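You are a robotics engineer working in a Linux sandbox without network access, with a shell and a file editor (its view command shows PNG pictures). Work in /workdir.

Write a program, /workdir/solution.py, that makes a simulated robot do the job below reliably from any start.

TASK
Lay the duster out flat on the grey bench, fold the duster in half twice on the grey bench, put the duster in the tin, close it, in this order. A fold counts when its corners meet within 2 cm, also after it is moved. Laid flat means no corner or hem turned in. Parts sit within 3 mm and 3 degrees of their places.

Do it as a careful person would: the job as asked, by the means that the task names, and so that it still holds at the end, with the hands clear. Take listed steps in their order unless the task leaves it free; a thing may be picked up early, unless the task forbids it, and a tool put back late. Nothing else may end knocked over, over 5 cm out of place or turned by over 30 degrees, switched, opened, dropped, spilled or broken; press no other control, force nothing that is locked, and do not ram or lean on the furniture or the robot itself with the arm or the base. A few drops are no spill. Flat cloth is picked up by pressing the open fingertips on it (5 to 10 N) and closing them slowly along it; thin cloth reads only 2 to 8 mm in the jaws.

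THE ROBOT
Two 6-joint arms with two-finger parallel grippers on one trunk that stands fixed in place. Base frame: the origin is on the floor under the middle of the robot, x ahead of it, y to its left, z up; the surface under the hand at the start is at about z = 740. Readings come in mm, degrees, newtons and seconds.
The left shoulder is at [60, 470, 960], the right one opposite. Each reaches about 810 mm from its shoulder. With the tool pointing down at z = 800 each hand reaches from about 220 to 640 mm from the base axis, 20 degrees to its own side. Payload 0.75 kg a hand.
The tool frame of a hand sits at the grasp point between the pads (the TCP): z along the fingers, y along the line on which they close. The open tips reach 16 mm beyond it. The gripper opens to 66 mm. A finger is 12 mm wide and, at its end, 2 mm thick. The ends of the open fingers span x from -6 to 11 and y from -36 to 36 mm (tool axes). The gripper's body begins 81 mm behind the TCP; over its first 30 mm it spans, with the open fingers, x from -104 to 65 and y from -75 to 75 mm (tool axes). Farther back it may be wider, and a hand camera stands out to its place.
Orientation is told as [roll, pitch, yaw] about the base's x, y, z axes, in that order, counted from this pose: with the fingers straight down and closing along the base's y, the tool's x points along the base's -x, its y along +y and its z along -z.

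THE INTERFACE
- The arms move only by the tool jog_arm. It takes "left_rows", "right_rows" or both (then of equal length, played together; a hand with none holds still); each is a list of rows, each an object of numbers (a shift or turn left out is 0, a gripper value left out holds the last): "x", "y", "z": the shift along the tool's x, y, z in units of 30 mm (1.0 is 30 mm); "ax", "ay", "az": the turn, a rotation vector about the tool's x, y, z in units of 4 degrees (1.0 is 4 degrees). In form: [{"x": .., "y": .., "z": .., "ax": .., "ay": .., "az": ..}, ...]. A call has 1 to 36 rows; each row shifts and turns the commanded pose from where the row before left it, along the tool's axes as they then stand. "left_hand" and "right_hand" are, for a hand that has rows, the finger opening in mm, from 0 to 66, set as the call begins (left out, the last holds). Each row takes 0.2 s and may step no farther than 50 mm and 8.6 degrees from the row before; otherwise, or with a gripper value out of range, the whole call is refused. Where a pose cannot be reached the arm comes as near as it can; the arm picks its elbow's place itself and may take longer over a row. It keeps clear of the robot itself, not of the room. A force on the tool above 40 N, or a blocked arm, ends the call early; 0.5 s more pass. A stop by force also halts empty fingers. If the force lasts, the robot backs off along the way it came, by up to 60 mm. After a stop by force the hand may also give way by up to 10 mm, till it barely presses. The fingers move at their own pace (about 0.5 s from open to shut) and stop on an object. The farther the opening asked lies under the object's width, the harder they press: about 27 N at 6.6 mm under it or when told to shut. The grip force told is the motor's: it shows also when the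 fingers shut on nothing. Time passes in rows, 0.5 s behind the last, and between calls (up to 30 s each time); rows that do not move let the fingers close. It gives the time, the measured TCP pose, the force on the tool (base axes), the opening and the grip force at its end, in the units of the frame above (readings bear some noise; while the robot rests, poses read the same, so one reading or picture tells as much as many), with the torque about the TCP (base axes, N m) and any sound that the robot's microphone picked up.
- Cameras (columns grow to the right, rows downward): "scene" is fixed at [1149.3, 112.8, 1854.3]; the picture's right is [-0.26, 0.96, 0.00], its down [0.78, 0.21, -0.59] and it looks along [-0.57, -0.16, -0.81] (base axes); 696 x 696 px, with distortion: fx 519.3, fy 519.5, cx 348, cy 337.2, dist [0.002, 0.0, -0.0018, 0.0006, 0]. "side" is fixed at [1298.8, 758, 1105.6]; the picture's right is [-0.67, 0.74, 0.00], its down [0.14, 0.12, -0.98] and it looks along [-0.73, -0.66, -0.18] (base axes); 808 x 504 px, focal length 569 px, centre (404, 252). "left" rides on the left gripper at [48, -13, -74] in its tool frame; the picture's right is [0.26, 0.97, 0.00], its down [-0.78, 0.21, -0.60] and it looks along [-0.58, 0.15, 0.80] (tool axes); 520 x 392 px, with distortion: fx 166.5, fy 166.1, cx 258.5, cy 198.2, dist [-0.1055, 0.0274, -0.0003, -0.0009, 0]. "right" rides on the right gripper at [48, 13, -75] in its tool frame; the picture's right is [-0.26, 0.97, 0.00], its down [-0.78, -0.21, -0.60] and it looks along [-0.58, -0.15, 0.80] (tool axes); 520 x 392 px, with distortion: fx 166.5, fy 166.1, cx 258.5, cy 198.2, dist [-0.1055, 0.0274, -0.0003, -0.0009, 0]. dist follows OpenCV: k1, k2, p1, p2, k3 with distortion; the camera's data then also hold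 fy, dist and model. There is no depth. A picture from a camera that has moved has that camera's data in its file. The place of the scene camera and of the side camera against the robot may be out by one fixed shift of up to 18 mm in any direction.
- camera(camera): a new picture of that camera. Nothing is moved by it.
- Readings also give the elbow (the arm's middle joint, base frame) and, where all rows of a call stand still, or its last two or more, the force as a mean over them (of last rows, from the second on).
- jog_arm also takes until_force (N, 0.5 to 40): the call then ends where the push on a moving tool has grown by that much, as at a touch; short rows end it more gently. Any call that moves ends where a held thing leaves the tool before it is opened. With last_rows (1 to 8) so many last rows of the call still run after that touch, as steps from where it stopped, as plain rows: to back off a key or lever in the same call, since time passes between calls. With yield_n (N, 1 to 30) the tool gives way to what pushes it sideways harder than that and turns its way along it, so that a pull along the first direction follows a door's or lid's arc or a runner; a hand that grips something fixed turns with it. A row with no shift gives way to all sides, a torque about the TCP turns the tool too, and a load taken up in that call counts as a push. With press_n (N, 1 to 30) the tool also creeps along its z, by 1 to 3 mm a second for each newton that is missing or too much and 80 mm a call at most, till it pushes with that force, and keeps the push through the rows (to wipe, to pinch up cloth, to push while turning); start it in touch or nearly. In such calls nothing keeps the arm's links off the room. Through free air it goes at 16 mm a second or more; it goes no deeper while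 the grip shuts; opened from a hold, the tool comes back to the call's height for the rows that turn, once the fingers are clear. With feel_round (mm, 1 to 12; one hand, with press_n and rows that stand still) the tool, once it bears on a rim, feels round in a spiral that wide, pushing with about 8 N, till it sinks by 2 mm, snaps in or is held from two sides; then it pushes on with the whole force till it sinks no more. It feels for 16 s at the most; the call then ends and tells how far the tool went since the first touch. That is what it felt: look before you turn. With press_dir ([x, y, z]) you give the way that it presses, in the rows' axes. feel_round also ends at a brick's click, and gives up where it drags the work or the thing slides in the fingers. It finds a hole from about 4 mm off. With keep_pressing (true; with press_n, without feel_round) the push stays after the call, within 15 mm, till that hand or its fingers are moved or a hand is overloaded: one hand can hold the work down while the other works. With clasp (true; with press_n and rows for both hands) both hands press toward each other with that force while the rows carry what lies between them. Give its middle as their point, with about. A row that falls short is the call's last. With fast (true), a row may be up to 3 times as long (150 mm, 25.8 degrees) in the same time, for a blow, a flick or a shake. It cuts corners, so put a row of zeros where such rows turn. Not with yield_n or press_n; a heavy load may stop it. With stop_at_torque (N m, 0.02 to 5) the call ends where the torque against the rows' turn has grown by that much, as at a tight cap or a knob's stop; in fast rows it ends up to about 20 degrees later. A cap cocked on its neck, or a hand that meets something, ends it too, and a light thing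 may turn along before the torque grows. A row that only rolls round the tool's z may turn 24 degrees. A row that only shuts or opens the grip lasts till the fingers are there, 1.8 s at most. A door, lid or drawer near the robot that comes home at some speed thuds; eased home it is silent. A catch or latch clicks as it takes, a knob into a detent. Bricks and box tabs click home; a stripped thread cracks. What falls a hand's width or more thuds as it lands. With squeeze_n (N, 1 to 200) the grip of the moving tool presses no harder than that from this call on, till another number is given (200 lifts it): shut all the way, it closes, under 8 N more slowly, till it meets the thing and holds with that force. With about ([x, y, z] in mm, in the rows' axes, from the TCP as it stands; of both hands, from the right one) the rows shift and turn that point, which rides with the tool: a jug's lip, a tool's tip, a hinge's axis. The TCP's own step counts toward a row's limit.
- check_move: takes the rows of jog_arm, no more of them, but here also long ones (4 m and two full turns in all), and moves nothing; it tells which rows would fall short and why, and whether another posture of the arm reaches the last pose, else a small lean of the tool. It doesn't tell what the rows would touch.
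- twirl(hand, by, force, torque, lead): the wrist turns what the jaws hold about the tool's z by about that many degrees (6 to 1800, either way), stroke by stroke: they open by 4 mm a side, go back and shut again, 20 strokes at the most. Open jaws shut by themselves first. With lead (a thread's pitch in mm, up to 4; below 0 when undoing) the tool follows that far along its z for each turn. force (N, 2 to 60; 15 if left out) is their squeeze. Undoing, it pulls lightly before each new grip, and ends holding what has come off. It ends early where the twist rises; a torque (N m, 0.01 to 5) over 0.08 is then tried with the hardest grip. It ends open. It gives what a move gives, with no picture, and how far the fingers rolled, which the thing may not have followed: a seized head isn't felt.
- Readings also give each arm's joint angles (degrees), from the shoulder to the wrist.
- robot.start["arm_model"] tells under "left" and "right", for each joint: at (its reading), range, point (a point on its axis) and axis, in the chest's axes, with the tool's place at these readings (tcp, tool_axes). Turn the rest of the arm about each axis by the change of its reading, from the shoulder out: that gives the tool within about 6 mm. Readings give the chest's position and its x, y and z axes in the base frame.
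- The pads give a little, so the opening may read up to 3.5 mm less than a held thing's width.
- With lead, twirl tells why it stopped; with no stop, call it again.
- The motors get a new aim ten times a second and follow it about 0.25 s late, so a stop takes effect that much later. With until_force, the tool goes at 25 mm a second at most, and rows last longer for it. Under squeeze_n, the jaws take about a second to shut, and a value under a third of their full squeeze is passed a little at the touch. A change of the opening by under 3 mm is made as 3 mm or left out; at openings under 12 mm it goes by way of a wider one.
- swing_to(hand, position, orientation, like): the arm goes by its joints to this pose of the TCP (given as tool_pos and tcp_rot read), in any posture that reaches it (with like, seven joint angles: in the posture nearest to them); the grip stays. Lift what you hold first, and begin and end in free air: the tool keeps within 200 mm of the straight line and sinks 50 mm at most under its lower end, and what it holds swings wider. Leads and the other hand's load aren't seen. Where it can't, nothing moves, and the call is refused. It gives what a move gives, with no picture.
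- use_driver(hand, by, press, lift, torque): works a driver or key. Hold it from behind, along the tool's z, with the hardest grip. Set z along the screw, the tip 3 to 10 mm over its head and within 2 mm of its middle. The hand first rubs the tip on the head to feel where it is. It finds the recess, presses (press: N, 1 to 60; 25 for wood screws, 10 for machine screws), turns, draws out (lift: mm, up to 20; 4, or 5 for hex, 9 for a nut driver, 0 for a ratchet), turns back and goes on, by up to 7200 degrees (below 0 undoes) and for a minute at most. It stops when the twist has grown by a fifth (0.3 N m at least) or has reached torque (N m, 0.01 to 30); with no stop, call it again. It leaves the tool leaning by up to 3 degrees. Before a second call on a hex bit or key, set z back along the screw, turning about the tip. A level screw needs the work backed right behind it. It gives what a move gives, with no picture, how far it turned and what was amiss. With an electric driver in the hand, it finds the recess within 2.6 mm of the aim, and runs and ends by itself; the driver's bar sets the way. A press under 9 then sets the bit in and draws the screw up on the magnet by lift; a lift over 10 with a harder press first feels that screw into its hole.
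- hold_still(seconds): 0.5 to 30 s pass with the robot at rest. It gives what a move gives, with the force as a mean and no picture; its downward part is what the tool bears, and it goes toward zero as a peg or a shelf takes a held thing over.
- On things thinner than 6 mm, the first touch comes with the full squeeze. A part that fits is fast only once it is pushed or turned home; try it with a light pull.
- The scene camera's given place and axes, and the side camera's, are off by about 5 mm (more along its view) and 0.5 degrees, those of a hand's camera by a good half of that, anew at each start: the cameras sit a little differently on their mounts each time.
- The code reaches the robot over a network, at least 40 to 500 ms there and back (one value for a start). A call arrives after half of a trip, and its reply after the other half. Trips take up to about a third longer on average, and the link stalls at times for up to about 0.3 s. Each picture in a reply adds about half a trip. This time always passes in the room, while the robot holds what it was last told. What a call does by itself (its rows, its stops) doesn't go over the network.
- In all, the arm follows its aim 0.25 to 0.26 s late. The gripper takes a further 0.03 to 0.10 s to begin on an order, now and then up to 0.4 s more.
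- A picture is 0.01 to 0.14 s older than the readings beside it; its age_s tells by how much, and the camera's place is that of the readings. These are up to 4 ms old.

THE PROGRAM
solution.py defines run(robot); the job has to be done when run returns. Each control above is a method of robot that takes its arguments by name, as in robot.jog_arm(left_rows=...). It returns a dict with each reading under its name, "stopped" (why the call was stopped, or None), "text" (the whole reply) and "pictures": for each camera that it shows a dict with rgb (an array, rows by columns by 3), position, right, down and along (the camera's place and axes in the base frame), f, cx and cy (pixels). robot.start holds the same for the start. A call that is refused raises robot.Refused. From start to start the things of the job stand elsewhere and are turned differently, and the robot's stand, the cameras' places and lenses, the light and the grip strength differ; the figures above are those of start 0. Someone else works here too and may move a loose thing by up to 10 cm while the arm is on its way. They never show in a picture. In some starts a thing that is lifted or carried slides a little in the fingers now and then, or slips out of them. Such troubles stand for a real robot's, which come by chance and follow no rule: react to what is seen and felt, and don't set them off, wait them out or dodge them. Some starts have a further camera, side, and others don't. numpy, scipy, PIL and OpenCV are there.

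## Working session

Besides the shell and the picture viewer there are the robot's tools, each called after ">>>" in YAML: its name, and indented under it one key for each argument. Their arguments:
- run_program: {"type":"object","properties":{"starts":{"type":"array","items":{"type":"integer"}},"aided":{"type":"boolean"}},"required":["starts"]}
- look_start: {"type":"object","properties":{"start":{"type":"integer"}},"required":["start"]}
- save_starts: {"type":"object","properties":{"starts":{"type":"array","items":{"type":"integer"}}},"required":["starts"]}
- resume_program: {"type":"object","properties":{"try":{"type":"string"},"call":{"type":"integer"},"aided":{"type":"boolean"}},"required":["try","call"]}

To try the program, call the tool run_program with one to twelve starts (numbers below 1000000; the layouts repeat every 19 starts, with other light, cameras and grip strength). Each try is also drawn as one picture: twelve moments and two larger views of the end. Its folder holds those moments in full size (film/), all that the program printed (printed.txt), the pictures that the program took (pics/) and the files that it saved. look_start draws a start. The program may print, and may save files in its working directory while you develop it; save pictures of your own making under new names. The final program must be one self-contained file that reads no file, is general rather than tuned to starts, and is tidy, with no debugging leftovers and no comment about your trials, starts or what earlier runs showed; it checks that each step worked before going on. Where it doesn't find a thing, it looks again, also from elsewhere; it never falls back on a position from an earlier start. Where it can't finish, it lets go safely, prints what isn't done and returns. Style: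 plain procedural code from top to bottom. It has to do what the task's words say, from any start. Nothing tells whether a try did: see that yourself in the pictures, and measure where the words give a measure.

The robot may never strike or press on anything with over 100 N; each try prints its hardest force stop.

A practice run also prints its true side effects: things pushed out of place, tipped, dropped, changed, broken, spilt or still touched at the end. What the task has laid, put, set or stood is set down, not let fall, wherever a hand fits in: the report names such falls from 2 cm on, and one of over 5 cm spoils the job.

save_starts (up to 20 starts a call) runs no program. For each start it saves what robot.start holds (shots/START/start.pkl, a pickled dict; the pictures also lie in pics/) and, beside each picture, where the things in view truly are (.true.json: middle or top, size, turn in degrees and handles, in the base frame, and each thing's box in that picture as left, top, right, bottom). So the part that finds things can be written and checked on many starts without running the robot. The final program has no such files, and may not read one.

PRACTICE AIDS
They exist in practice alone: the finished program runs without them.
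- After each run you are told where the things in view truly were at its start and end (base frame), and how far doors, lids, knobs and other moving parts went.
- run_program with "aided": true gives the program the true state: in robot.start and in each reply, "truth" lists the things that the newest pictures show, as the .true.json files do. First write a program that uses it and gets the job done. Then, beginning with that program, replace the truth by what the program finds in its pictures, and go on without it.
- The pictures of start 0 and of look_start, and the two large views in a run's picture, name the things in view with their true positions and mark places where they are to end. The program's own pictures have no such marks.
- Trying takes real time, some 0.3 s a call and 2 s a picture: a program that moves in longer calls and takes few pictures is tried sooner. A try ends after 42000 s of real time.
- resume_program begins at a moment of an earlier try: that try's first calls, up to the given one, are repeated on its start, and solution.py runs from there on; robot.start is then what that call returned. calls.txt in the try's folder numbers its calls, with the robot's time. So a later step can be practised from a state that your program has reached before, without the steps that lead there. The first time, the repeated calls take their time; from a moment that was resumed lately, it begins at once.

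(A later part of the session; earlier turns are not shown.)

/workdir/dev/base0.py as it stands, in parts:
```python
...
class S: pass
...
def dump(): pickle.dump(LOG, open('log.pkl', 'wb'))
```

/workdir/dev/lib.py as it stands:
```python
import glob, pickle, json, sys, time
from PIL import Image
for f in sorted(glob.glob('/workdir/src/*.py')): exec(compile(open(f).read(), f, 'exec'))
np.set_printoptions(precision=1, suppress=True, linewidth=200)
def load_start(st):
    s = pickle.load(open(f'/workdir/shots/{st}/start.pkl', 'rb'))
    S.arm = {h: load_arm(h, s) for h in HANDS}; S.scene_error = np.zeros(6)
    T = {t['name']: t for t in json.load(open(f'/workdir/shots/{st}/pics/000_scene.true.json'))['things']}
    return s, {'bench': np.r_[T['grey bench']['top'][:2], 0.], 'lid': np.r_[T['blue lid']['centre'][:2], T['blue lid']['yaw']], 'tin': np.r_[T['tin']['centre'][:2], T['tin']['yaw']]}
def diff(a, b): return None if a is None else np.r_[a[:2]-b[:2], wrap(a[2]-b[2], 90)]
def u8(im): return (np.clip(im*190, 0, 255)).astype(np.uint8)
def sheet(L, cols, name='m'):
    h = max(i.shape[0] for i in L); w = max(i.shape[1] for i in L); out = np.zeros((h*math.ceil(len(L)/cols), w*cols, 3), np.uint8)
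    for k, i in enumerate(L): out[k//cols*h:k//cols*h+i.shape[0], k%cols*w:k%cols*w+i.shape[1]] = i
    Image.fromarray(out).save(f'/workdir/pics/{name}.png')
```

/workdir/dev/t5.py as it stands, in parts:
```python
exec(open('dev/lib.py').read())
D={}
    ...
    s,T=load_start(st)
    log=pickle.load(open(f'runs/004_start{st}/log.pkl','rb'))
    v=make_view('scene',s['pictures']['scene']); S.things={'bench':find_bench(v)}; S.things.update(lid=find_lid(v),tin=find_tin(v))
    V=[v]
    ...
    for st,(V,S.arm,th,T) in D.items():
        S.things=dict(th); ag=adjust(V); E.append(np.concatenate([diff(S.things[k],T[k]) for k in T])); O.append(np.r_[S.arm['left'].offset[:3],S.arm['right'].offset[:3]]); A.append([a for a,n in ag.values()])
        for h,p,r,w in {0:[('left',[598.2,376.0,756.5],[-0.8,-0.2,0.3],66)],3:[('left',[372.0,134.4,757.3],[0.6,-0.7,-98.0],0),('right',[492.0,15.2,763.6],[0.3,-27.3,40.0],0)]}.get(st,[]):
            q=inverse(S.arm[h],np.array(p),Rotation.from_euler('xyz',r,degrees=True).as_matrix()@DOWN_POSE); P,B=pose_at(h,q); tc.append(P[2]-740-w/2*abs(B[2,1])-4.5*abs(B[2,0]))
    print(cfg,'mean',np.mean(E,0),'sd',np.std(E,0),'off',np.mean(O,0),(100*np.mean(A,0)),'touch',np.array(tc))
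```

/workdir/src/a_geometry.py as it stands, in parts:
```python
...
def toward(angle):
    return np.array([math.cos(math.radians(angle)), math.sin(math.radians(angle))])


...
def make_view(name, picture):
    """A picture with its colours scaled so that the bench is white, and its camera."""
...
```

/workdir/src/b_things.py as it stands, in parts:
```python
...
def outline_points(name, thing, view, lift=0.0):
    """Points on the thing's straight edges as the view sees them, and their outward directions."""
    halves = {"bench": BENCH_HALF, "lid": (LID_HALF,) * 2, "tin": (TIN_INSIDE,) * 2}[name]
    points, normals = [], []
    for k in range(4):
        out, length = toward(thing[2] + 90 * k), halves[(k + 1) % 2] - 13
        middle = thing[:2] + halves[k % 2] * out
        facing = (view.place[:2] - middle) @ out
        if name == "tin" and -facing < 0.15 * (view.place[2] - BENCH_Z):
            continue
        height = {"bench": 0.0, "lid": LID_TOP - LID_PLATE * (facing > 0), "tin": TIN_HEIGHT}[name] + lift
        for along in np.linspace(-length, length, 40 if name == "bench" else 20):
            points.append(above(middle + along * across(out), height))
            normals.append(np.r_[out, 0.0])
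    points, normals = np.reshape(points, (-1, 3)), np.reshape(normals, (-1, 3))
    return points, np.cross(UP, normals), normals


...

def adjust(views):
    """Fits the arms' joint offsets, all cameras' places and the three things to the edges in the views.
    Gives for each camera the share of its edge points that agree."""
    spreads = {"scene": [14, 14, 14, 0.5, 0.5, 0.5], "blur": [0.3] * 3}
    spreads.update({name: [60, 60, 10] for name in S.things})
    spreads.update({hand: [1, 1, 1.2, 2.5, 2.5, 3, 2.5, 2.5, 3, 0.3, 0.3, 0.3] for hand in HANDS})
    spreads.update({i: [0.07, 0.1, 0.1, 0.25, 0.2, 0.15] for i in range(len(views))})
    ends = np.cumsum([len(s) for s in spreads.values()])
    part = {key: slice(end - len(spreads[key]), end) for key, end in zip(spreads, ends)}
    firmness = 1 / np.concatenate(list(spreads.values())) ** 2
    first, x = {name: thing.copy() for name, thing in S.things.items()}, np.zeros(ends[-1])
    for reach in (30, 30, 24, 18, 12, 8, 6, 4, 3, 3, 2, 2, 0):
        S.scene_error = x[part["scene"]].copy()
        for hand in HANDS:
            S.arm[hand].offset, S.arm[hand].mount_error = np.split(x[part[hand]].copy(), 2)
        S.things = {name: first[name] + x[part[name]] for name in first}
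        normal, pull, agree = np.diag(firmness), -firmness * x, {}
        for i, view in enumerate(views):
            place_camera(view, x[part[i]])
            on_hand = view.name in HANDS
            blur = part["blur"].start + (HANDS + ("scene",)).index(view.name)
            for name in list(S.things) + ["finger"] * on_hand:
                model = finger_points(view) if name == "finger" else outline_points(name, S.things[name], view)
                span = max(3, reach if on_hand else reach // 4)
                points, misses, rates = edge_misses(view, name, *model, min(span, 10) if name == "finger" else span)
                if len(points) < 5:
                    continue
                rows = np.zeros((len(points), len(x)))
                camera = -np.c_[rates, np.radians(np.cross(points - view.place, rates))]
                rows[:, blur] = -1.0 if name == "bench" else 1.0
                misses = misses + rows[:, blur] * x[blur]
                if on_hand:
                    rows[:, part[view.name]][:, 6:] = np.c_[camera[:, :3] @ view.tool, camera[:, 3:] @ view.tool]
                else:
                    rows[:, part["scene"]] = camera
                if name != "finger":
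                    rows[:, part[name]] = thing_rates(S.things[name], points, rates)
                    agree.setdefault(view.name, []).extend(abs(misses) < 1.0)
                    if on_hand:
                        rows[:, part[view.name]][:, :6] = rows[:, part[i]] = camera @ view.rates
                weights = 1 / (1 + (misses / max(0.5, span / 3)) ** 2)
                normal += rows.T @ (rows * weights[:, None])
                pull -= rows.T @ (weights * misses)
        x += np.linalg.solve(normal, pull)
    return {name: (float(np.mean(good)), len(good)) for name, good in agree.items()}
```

```bash
cd /workdir; cat > dev/t6.py <<'EOF'
exec(open('dev/lib.py').read())
np.set_printoptions(precision=2)
src=open('src/b_things.py').read(); src=src[src.index('def adjust'):]
src=src.replace('return {name','S.dump=dump\n    return {name').replace('normal, pull, agree = np.diag(firmness), -firmness * x, {}','normal, pull, agree = np.diag(firmness), -firmness * x, {}; dump=[]').replace("                weights = 1 / (1 + (misses / max(0.5, span","                dump.append((view,name,points,misses,x[blur]))\n                weights = 1 / (1 + (misses / max(0.5, span").replace('[60, 60, 10]','PRI')
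exec(src)
ims=[]
for st in (0,3,8,14):
    s,T=load_start(st)
    log=pickle.load(open(f'runs/004_start{st}/log.pkl','rb'))
    V=[make_view('scene',s['pictures']['scene'])]
    for h in HANDS:
        P=[r['pictures'][h] for t,r in log if h in r.get('pictures',{})]
        V+=[make_view(h,p) for p in [s['pictures'][h]]+P]
    for PRI in ([.3,.3,.2],[60,60,10]):
        S.things={k:v.copy() for k,v in T.items()}; ag=adjust(V)
        print(st,PRI[0],*[diff(S.things[k],T[k]).round(1) for k in T],S.scene_error.round(1),{c[0]+n[0]:round(sum(np.log1p((d[3]/1)**2).sum() for d in S.dump if d[0].name==c and d[1]==n)) for c in ('scene','left','right') for n in ('bench','lid','tin','finger')},np.array([[d[4] for d in S.dump if d[0].name==c][0] for c in ('scene','left','right')]))
        if PRI[0]<1:
            im=np.full((400,640,3),255,np.uint8)
            for v,n,P,m,b in S.dump:
                if n=='finger': continue
                for p,e in zip(P,m):
                    c=(255,0,0) if v.name=='left' else (0,0,255) if v.name=='right' else (0,150,0)
                    d=p[:2]-S.things[n][:2]; hv=np.array(BENCH_HALF) if n=='bench' else np.ones(2); A=np.array([toward(S.things[n][2]),toward(S.things[n][2]+90)]); l=A@d/hv; o=A[abs(l).argmax()]*np.sign(l[abs(l).argmax()])
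                    q=p[:2]-o*np.clip(e,-2,2)*30; f=lambda p:(int((p[1]-T['bench'][1])/2.2+320),int((p[0]-T['bench'][0])/2.2+200))
                    cv2.circle(im,f(q),1,c,-1); cv2.circle(im,f(p),0,(0,0,0),-1)
            ims.append(im)
sheet(ims,2)
EOF
python3 dev/t6.py | sed 's/\. / /g' | tr -s ' ' | tr -d "'"
```

```text
0 0.3 [-1 -0.3 0.1] [ 0.7 -1.3 -0 ] [-0 1.5 0.2] [-21.1 2 -6.2 -0.3 -0.2 -0.1] {sb: 32, sl: 12, st: 44, sf: 0, lb: 42, ll: 91, lt: 8, lf: 52, rb: 50, rl: 33, rt: 59, rf: 43} [-0.55 -1 -0.6 ]
0 60 [-8.7 -3.4 -0.4] [-3 -7.4 -0.4] [-9.4 1.2 -0.1] [-28.2 -16 -5.7 0.1 -0.3 -0.6] {sb: 46, sl: 17, st: 19, sf: 0, lb: 38, ll: 63, lt: 6, lf: 48, rb: 27, rl: 16, rt: 36, rf: 39} [-0.26 -0.87 -0.35]
3 0.3 [-1.1 0.4 0 ] [ 0.6 -1.1 -0.4] [ 0.1 0.6 -0 ] [-17.1 0.6 9.2 -0.1 -1.2 0.2] {sb: 31, sl: 16, st: 5, sf: 0, lb: 41, ll: 52, lt: 41, lf: 51, rb: 53, rl: 49, rt: 51, rf: 55} [-0.33 -0.76 -0.61]
3 60 [-14.3 -2.8 -1 ] [-5.8 -7.5 -1.4] [-15 1.7 -1.2] [-35.8 -26.9 3 0.2 -1.1 -1 ] {sb: 23, sl: 16, st: 7, sf: 0, lb: 45, ll: 45, lt: 31, lf: 52, rb: 35, rl: 18, rt: 29, rf: 53} [-0.18 -0.67 -0.42]
8 0.3 [-2 0.6 -0.2] [ 0.7 -1.2 0.2] [0.7 0.6 0.1] [-24.4 7.1 -3.5 -0.2 -0.3 -0.1] {sb: 31, sl: 10, st: 5, sf: 0, lb: 42, ll: 51, lt: 4, lf: 48, rb: 86, rl: 44, rt: 101, rf: 45} [-0.49 -0.93 -0.44]
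8 60 [-13 0.2 -0 ] [-8.2 -4.6 0.3] [-7.1 2.4 0.3] [-35.5 -0.2 -7.3 0.1 -0.3 -0.1] {sb: 41, sl: 25, st: 6, sf: 0, lb: 34, ll: 37, lt: 7, lf: 46, rb: 51, rl: 29, rt: 58, rf: 46} [-0.24 -0.78 -0.3 ]
14 0.3 [-0.4 -0.1 0.2] [ 0.4 -0.9 0.4] [0 1 0.2] [-21.9 9.9 6.1 0.1 -0.9 0.5] {sb: 34, sl: 12, st: 1, sf: 0, lb: 31, ll: 59, lt: 4, lf: 54, rb: 49, rl: 73, rt: 52, rf: 44} [-0.28 -0.88 -0.71]
14 60 [-3.7 -1.5 0.1] [-0.8 -6.8 0.2] [-2.1 2.7 0.1] [-26.7 -5 -6.6 0.5 -0.6 0.1] {sb: 24, sl: 21, st: 8, sf: 0, lb: 45, ll: 60, lt: 5, lf: 49, rb: 39, rl: 43, rt: 31, rf: 44} [-0.08 -0.72 -0.49]
```

View /workdir/pics/m.png

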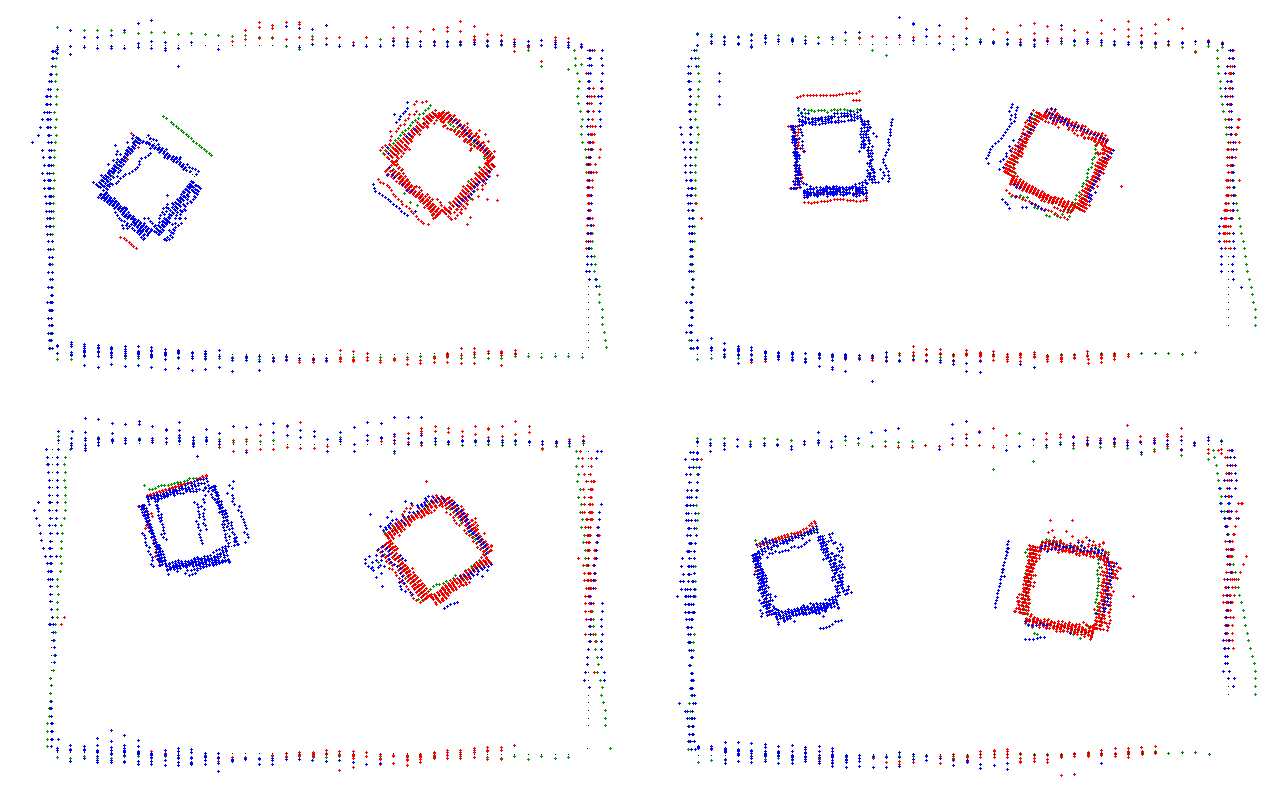

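```bash
cd /workdir; python3 - <<'EOF'
s=open('src/b_things.py').read()
s=s.replace('''        facing = (view.place[:2] - middle) @ out
        if name == "tin" and -facing < 0.15 * (view.place[2] - BENCH_Z):
            continue
        height = {"bench": 0.0, "lid": LID_TOP - LID_PLATE * (facing > 0), "tin": TIN_HEIGHT}[name] + lift
''','''        facing = (view.place[:2] - middle) @ out / (view.place[2] - BENCH_Z - lift)
        if facing > {"bench": np.inf, "lid": FL, "tin": FT}[name]:
            continue
        height = {"bench": 0.0, "lid": LID_TOP - LID_PLATE * (facing > 0), "tin": TIN_HEIGHT}[name] + lift
''')
s=s.replace('''    spreads = {"scene": [14, 14, 14, 0.5, 0.5, 0.5], "blur": [0.3] * 3}
''','''    spreads = {"scene": [14, 14, 14, 0.5, 0.5, 0.5]}
    spreads.update({(view.name, name): [BL] for view in views for name in list(S.things) + ["finger"]})
''')
s=s.replace('''            blur = part["blur"].start + (HANDS + ("scene",)).index(view.name)
''','')
s=s.replace('''                rows[:, blur] = -1.0 if name == "bench" else 1.0
                misses = misses + rows[:, blur] * x[blur]
''','''                blur = part[view.name, name].start
                rows[:, blur], misses = 1.0, misses + x[blur]
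''')
s=s.replace("[1, 1, 1.2, 2.5","[0.7, 0.8, 1.0, 2.5")
s=s.replace("    return {name: (float","    S.blur={k[0][0]+k[1][0]:x[p][0] for k,p in part.items() if isinstance(k,tuple)}\n    return {name: (float")
s+="FL,FT,BL=0.3,-0.2,0.2\n"
open('src/b_things.py','w').write(s)
s=open('dev/t5.py').read()
s=s.replace("tc=[]","tc=[];BB=[]").replace("ag=adjust(V);","ag=adjust(V); BB.append(list(S.blur.values()));").replace("np.array(tc))","np.array(tc),'blur',np.mean(BB,0))")
open('dev/t5.py','w').write(s)
EOF
python3 dev/t5.py "BL=.2" "BL=.05" "BL=.2;FL=0" "LID_TOP=12;FL=.3" "LID_TOP=8" "LID_TOP=10;TIN_INSIDE=82" "TIN_INSIDE=82;TIN_HEIGHT=43"  "TIN_HEIGHT=45;BENCH_HALF=(338,588)" "BENCH_HALF=(342,592)" | sed 's/\. / /g' | tr -s ' '
```

```text
BL=.2 mean [-10.5 -1 -0.4 -4.8 -5.4 -0.3 -10 2.1 -0.1] sd [4.1 0.5 0.4 3 0.6 0.5 4.4 1.2 0.4] off [ 0.9 -0.2 0.4 0.6 -0.4 1.1] [94.4 98.9 99.1] touch [ 1.3 1.8 -1.8] blur [ 0.3 -0.1 0.2 0 0.8 -0.6 0 -0 0.6 -0.1 -0.4 0 ]
BL=.05 mean [-11.9 -1.5 -0.4 -4.8 -7.6 -0.4 -11.5 1.4 -0.2] sd [4.7 1.8 0.4 3.9 2.4 0.5 4.1 0.6 0.4] off [ 1.1 -0.4 0.4 0.4 -0.8 1.5] [91.6 94 97.4] touch [3.5 3.3 0.7] blur [ 0 -0 0 0 0.1 -0.1 0 -0 0.1 -0 -0.1 0 ]
BL=.2;FL=0 mean [-10.7 -1.5 -0.3 -4.5 -6.1 -0.3 -9.7 1.7 -0 ] sd [4.5 0.8 0.4 3.1 1 0.5 4.7 1.1 0.5] off [ 0.9 -0 0.2 0.5 -0.4 1.1] [96.7 99.1 98.9] touch [ 0.7 1 -1.8] blur [ 0.3 0.1 0.2 0 0.7 -0.7 -0 -0 0.6 -0.1 -0.4 0 ]
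LID_TOP=12;FL=.3 mean [-11.4 1 -0.3 -5.9 -4.6 -0.2 -10.4 3.3 -0 ] sd [4 0.9 0.4 3 1.2 0.5 4.3 1.2 0.4] off [ 0.9 -0.5 0.6 0.7 -0.5 1.2] [97.3 98.3 98.8] touch [ 3.2 3.7 -1.6] blur [ 0.3 -0.2 0.2 0 0.9 -0.8 0.1 -0 0.7 -0.3 -0.3 0 ]
LID_TOP=8 mean [-9.6 -2.9 -0.5 -3.7 -6.2 -0.4 -9.4 0.8 -0.2] sd [4.2 0.3 0.3 2.8 0.4 0.5 4.6 1.3 0.4] off [ 1 0 0.3 0.4 -0.4 1.1] [90.5 99.2 99 ] touch [ 0 0.1 -2 ] blur [ 0.2 -0 0.2 0 0.6 -0.5 -0.1 -0 0.5 0 -0.4 0 ]
LID_TOP=10;TIN_INSIDE=82 mean [-10.5 -1.4 -0.4 -4.8 -5.5 -0.3 -9.3 2.1 -0.1] sd [4 0.6 0.4 2.9 0.7 0.5 4.3 1.2 0.5] off [ 0.9 -0.2 0.5 0.5 -0.5 1 ] [94.8 98.9 98.4] touch [1.3 1.9 0.1] blur [ 0.3 -0.1 0.1 0 0.8 -0.6 -0 -0 0.7 -0.1 -0.6 -0 ]
TIN_INSIDE=82;TIN_HEIGHT=43 mean [-9.9 0.5 -0.3 -4.6 -4.4 -0.3 -9.1 2.9 -0 ] sd [4 1 0.4 2.9 1 0.5 4.2 1.1 0.4] off [ 0.8 -0.3 0.5 0.6 -0.3 1.1] [94.1 98.8 99.1] touch [ 1.2 1.9 -2 ] blur [ 0.2 -0.1 0.2 0 0.8 -0.7 0.1 -0 0.6 -0.2 -0.4 -0 ]
TIN_HEIGHT=45;BENCH_HALF=(338,588) mean [-12.7 -1.4 -0.4 -5.8 -6.4 -0.4 -10.5 2.7 -0.1] sd [3.9 1 0.4 2.7 1 0.5 4.1 1.3 0.4] off [ 1.1 -0.2 0.5 0.6 -0.6 1.2] [87.7 98.4 97.6] touch [0.9 1.6 0.2] blur [ 0.3 -0.1 0.2 0 0.9 -0.7 0 -0 0.8 -0 -0.7 -0 ]
BENCH_HALF=(342,592) mean [-8.2 -1.3 -0.3 -3.7 -4.7 -0.3 -8 1.4 -0.1] sd [4 0.4 0.4 3 0.5 0.5 4.5 1.1 0.5] off [ 0.8 -0.2 0.4 0.4 -0.4 0.7] [98.6 99.3 98.9] touch [1.9 2.2 0.2] blur [ 0.3 -0.1 0.1 0 0.7 -0.6 -0 -0 0.5 -0.1 -0.5 -0 ]
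```

```bash
cd /workdir; ls; ls src dev runs; wc -l src/*.py dev/*.py; cat src/a_geometry.py
```

```text
dev
pics
runs
shots
solution.py
src
start0
dev:
base0.py
base1.py
cal.pkl
cal0.py
cal1.py
cal2.pkl
cal2.py
cal2full.pkl
geo0.py
lib.py
mont.py
t1.py
t2.py
t3.py
t4.py
t5.py
t6.py

runs:
002_start0
003_start3
004_start0
004_start14
004_start3
004_start8

src:
a_geometry.py
b_things.py
  238 src/a_geometry.py
  213 src/b_things.py
   42 dev/base0.py
   27 dev/base1.py
   71 dev/cal0.py
   23 dev/cal1.py
   59 dev/cal2.py
   22 dev/geo0.py
   15 dev/lib.py
   20 dev/mont.py
    9 dev/t1.py
   22 dev/t2.py
   23 dev/t3.py
   18 dev/t4.py
   18 dev/t5.py
   27 dev/t6.py
  847 total
"""Lays the duster flat, folds it twice, puts it in the tin and closes the tin.

Lengths are in mm and angles in degrees, in the robot's base frame. A pose is a pair
(place of the fingertips' middle, tool axes as columns).
"""
import math
from types import SimpleNamespace

import cv2
import numpy as np
from scipy.ndimage import gaussian_filter1d
from scipy.spatial.transform import Rotation

HANDS = ("left", "right")
SIDE = {"left": 1.0, "right": -1.0}
JOINTS = [0, 1, 3, 4, 5, 6]
UP = np.array([0.0, 0.0, 1.0])
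DOWN_POSE = np.diag([-1.0, 1.0, -1.0])
TIP = np.array([3.0, 0.0, 16.0])            # the middle between the fingertips, in tool axes
OPEN = 66.0

BENCH_Z = 740.0
BENCH_HALF = (340.0, 590.0)
LID_HALF, LID_TOP, LID_PLATE = 87.0, 10.0, 4.0
TIN_HALF, TIN_INSIDE, TIN_HEIGHT, TIN_FLOOR = 85.0, 81.0, 45.0, 4.0

FINGER_EDGES = (((6.5, 33.0, 16.0), (0.5, 33.0, 16.0), (0, -1, 0)),        # tool axes: from, to, outward
                ((-1.7, 33.0, 13.0), (-5.9, 33.0, -9.0), (-1, -0.5, 0)),
                ((8.9, 37.0, 13.0), (13.1, 44.0, -6.0), (1, 0, 0.3)))

S = SimpleNamespace()           # all that the program knows about the robot and the room


class Trouble(Exception):
    """The job cannot be carried on."""


# ---------------------------------------------------------------- geometry

def unit(v):
    v = np.asarray(v, float)
    return v / (np.linalg.norm(v, axis=-1, keepdims=True) + 1e-12)


def norm(v):
    return float(np.linalg.norm(v))


def wrap(angle, period=360.0):
    return (angle + period / 2) % period - period / 2


def heading(v):
    return math.degrees(math.atan2(v[1], v[0]))


def toward(angle):
    return np.array([math.cos(math.radians(angle)), math.sin(math.radians(angle))])


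def across(v):
    """The vector turned a quarter turn to the left, seen from above."""
    return np.array([-v[1], v[0]])


def above(xy, height):
    return np.array([xy[0], xy[1], BENCH_Z + height])


def turn(vector):
    return cv2.Rodrigues(np.radians(np.asarray(vector, float)))[0]


def turn_between(a, b):
    """The rotation vector that takes axes a to axes b."""
    return Rotation.from_matrix(b @ a.T).as_rotvec(degrees=True)


def grip_axes(yaw, lean=0.0, roll=0.0):
    """Tool axes with the camera looking toward yaw and the tips leaning that way by lean."""
    return turn([0, 0, yaw]) @ turn([0, -lean, 0]) @ turn([roll, 0, 0]) @ DOWN_POSE


# ---------------------------------------------------------------- the arms' kinematics

def load_arm(hand, start):
    model, chest = start["arm_model"][hand], np.array(start["chest position"], float)
    u, _, vt = np.linalg.svd(np.array(model["tool_axes"], float).T)
    arm = SimpleNamespace(
        at=np.array(model["at"], float)[JOINTS], limits=np.array(model["range"], float)[JOINTS],
        points=np.array(model["point"], float)[JOINTS] + chest,
        axes=unit(np.array(model["axis"], float)[JOINTS]),
        tcp=np.array(model["tcp"], float) + chest, tool=u @ vt,
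        offset=np.zeros(6), mount_error=np.zeros(6))
    picture = start["pictures"][hand]
    arm.mount = (arm.tool.T @ (picture["position"] - arm.tcp), arm.tool.T @ camera_axes(picture).T)
    return arm


def forward(arm, q):
    """TCP, tool axes and their change with each joint (mm and degrees a degree)."""
    rot, shift, axes, points = np.eye(3), np.zeros(3), [], []
    for axis, point, angle in zip(arm.axes, arm.points, q - arm.at):
        axes.append(rot @ axis)
        points.append(rot @ point + shift)
        step = turn(axis * angle)
        shift, rot = shift + rot @ (point - step @ point), rot @ step
    tcp = rot @ arm.tcp + shift
    rates = np.vstack([np.radians(np.cross(axes, tcp - np.array(points))).T, np.array(axes).T])
    return tcp, rot @ arm.tool, rates


def inverse(arm, tcp, axes):
    """Joint angles, elbow up, for a TCP pose; None where the arm does not reach it."""
    shoulder, elbow, wrist = arm.points[1], arm.points[2], arm.points[4]
    upper, fore = norm(elbow - shoulder), norm(wrist - elbow)

    def outline(reach):
        span = norm(reach)
        rise = math.asin(reach[2] / span) + math.acos((upper**2 + span**2 - fore**2) / (2 * upper * span))
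        bend = math.acos((upper**2 + fore**2 - span**2) / (2 * upper * fore))
        return np.array([heading(reach) * arm.axes[0][2], -math.degrees(rise), -math.degrees(bend)])

    reach = tcp - axes @ arm.tool.T @ (arm.tcp - wrist) - shoulder
    if not 100 < norm(reach) < upper + fore - 1:
        return None
    q = arm.at.copy()
    q[:3] += outline(reach) - outline(wrist - shoulder)
    q[3:] = 0.0, 90.0, 0.0
    _, now, rates = forward(arm, q)
    along, sideways, pointing = rates[3:, 3], rates[3:, 4], axes[:, 2]
    q[4] = math.degrees(math.acos(np.clip(pointing @ along * np.sign(along @ reach), -1, 1)))
    flat = unit(pointing - along * (pointing @ along))
    q[3] = math.degrees(math.atan2(np.cross(now[:, 2], flat) @ along, now[:, 2] @ flat))
    _, now, rates = forward(arm, q)
    q[5] = turn_between(now, axes) @ rates[3:, 5]
    for _ in range(2):
        place, now, rates = forward(arm, q)
        q += np.linalg.lstsq(rates, np.r_[tcp - place, turn_between(now, axes)], rcond=1e-4)[0]
    return q


def joints_for(hand, pose, margin=3.0):
    """The joint readings at which the fingertips truly are at the pose, or None."""
    arm = S.arm[hand]
    q = inverse(arm, pose[0] - pose[1] @ TIP, pose[1])
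    if q is None:
        return None
    q = q - arm.offset
    inside = (q > arm.limits[:, 0] + margin) & (q < arm.limits[:, 1] - margin)
    return q if inside.all() and q[4] > 12 and abs(q[3]) < 100 else None


def pose_at(hand, q):
    """Where the fingertips truly are at these joint readings."""
    tcp, axes, _ = forward(S.arm[hand], q + S.arm[hand].offset)
    return tcp + axes @ TIP, axes


# ---------------------------------------------------------------- cameras

def camera_axes(picture):
    u, _, vt = np.linalg.svd(np.array([picture["right"], picture["down"], picture["along"]], float))
    return u @ vt


def make_view(name, picture):
    """A picture with its colours scaled so that the bench is white, and its camera."""
    rgb = picture["rgb"].astype(np.float32)
    soft = cv2.GaussianBlur(rgb, (0, 0), 2).reshape(-1, 3)[::5]
    low, high = soft.min(1), soft.max(1)
    grey = (low > 80) & (high < 1.35 * low) & (soft[:, 1] > 0.94 * soft[:, 0])
    white = np.median(soft[grey], 0) if grey.sum() > 200 else np.full(3, 180.0)
    view = SimpleNamespace(
        name=name, image=rgb / white.astype(np.float32), q=None,
        told=(np.array(picture["position"], float), camera_axes(picture).T),
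        focal=np.array([picture["f"], picture.get("fy", picture["f"])], float),
        middle=np.array([picture["cx"], picture["cy"]], float),
        dist=np.array(picture.get("dist", np.zeros(5)), float))
    if name in HANDS:
        place, axes = S.arm[name].mount
        tool = view.told[1] @ axes.T
        view.q = inverse(S.arm[name], view.told[0] - tool @ place, tool)
    place_camera(view)
    return view


def place_camera(view, play=0.0):
    """Sets the view's true place and axes from the calibration."""
    if view.name in HANDS:
        arm = S.arm[view.name]
        tcp, tool, rates = forward(arm, view.q + arm.offset + play)
        view.place = tcp + tool @ (arm.mount[0] + arm.mount_error[:3])
        view.axes = tool @ turn(arm.mount_error[3:]) @ arm.mount[1]
        view.tcp, view.tool = tcp, tool
        view.rates = np.vstack([rates[:3] + np.radians(np.cross(rates[3:].T, view.place - tcp)).T, rates[3:]])
    else:
        view.place = view.told[0] + S.scene_error[:3]
        view.axes = turn(S.scene_error[3:]) @ view.told[1]


def project(view, points):
    local = (np.asarray(points, float) - view.place) @ view.axes
    depth = np.maximum(local[..., 2], 1e-3)
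    x, y = np.clip(local[..., 0] / depth, -4, 4), np.clip(local[..., 1] / depth, -4, 4)
    k1, k2, p1, p2, k3 = view.dist
    r2 = x * x + y * y
    gain = 1 + r2 * (k1 + r2 * (k2 + r2 * k3))
    bent = [x * gain + 2 * p1 * x * y + p2 * (r2 + 2 * x * x), y * gain + 2 * p2 * x * y + p1 * (r2 + 2 * y * y)]
    return np.stack(bent, -1) * view.focal + view.middle


def sample(image, pixels):
    pixels = pixels.astype(np.float32)
    return cv2.remap(image, pixels[..., 0], pixels[..., 1], cv2.INTER_LINEAR)


def plan_view(view, low, high, height, step):
    """The picture as seen from above on a level plane: rows run along x, columns along y."""
    x, y = np.meshgrid(np.arange(low[0], high[0], step), np.arange(low[1], high[1], step), indexing="ij")
    return sample(view.image, project(view, np.stack([x, y, np.full(x.shape, BENCH_Z + height)], -1)))


def is_grey(c, least=0.55):
    return (c.min(-1) > least) & (c.max(-1) < 1.25 * c.min(-1))


def is_blue(c):
    return (c[..., 2] > 1.5 * c[..., 0]) & (c[..., 1] > 1.12 * c[..., 0]) & (c[..., 2] > 0.3)


def is_dark(c):
    return c.max(-1) < 0.36


def is_purple(c):
    return (c[..., 0] > 1.08 * c[..., 1] + 0.01) & (c[..., 2] > 1.3 * c[..., 1] + 0.03)
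```

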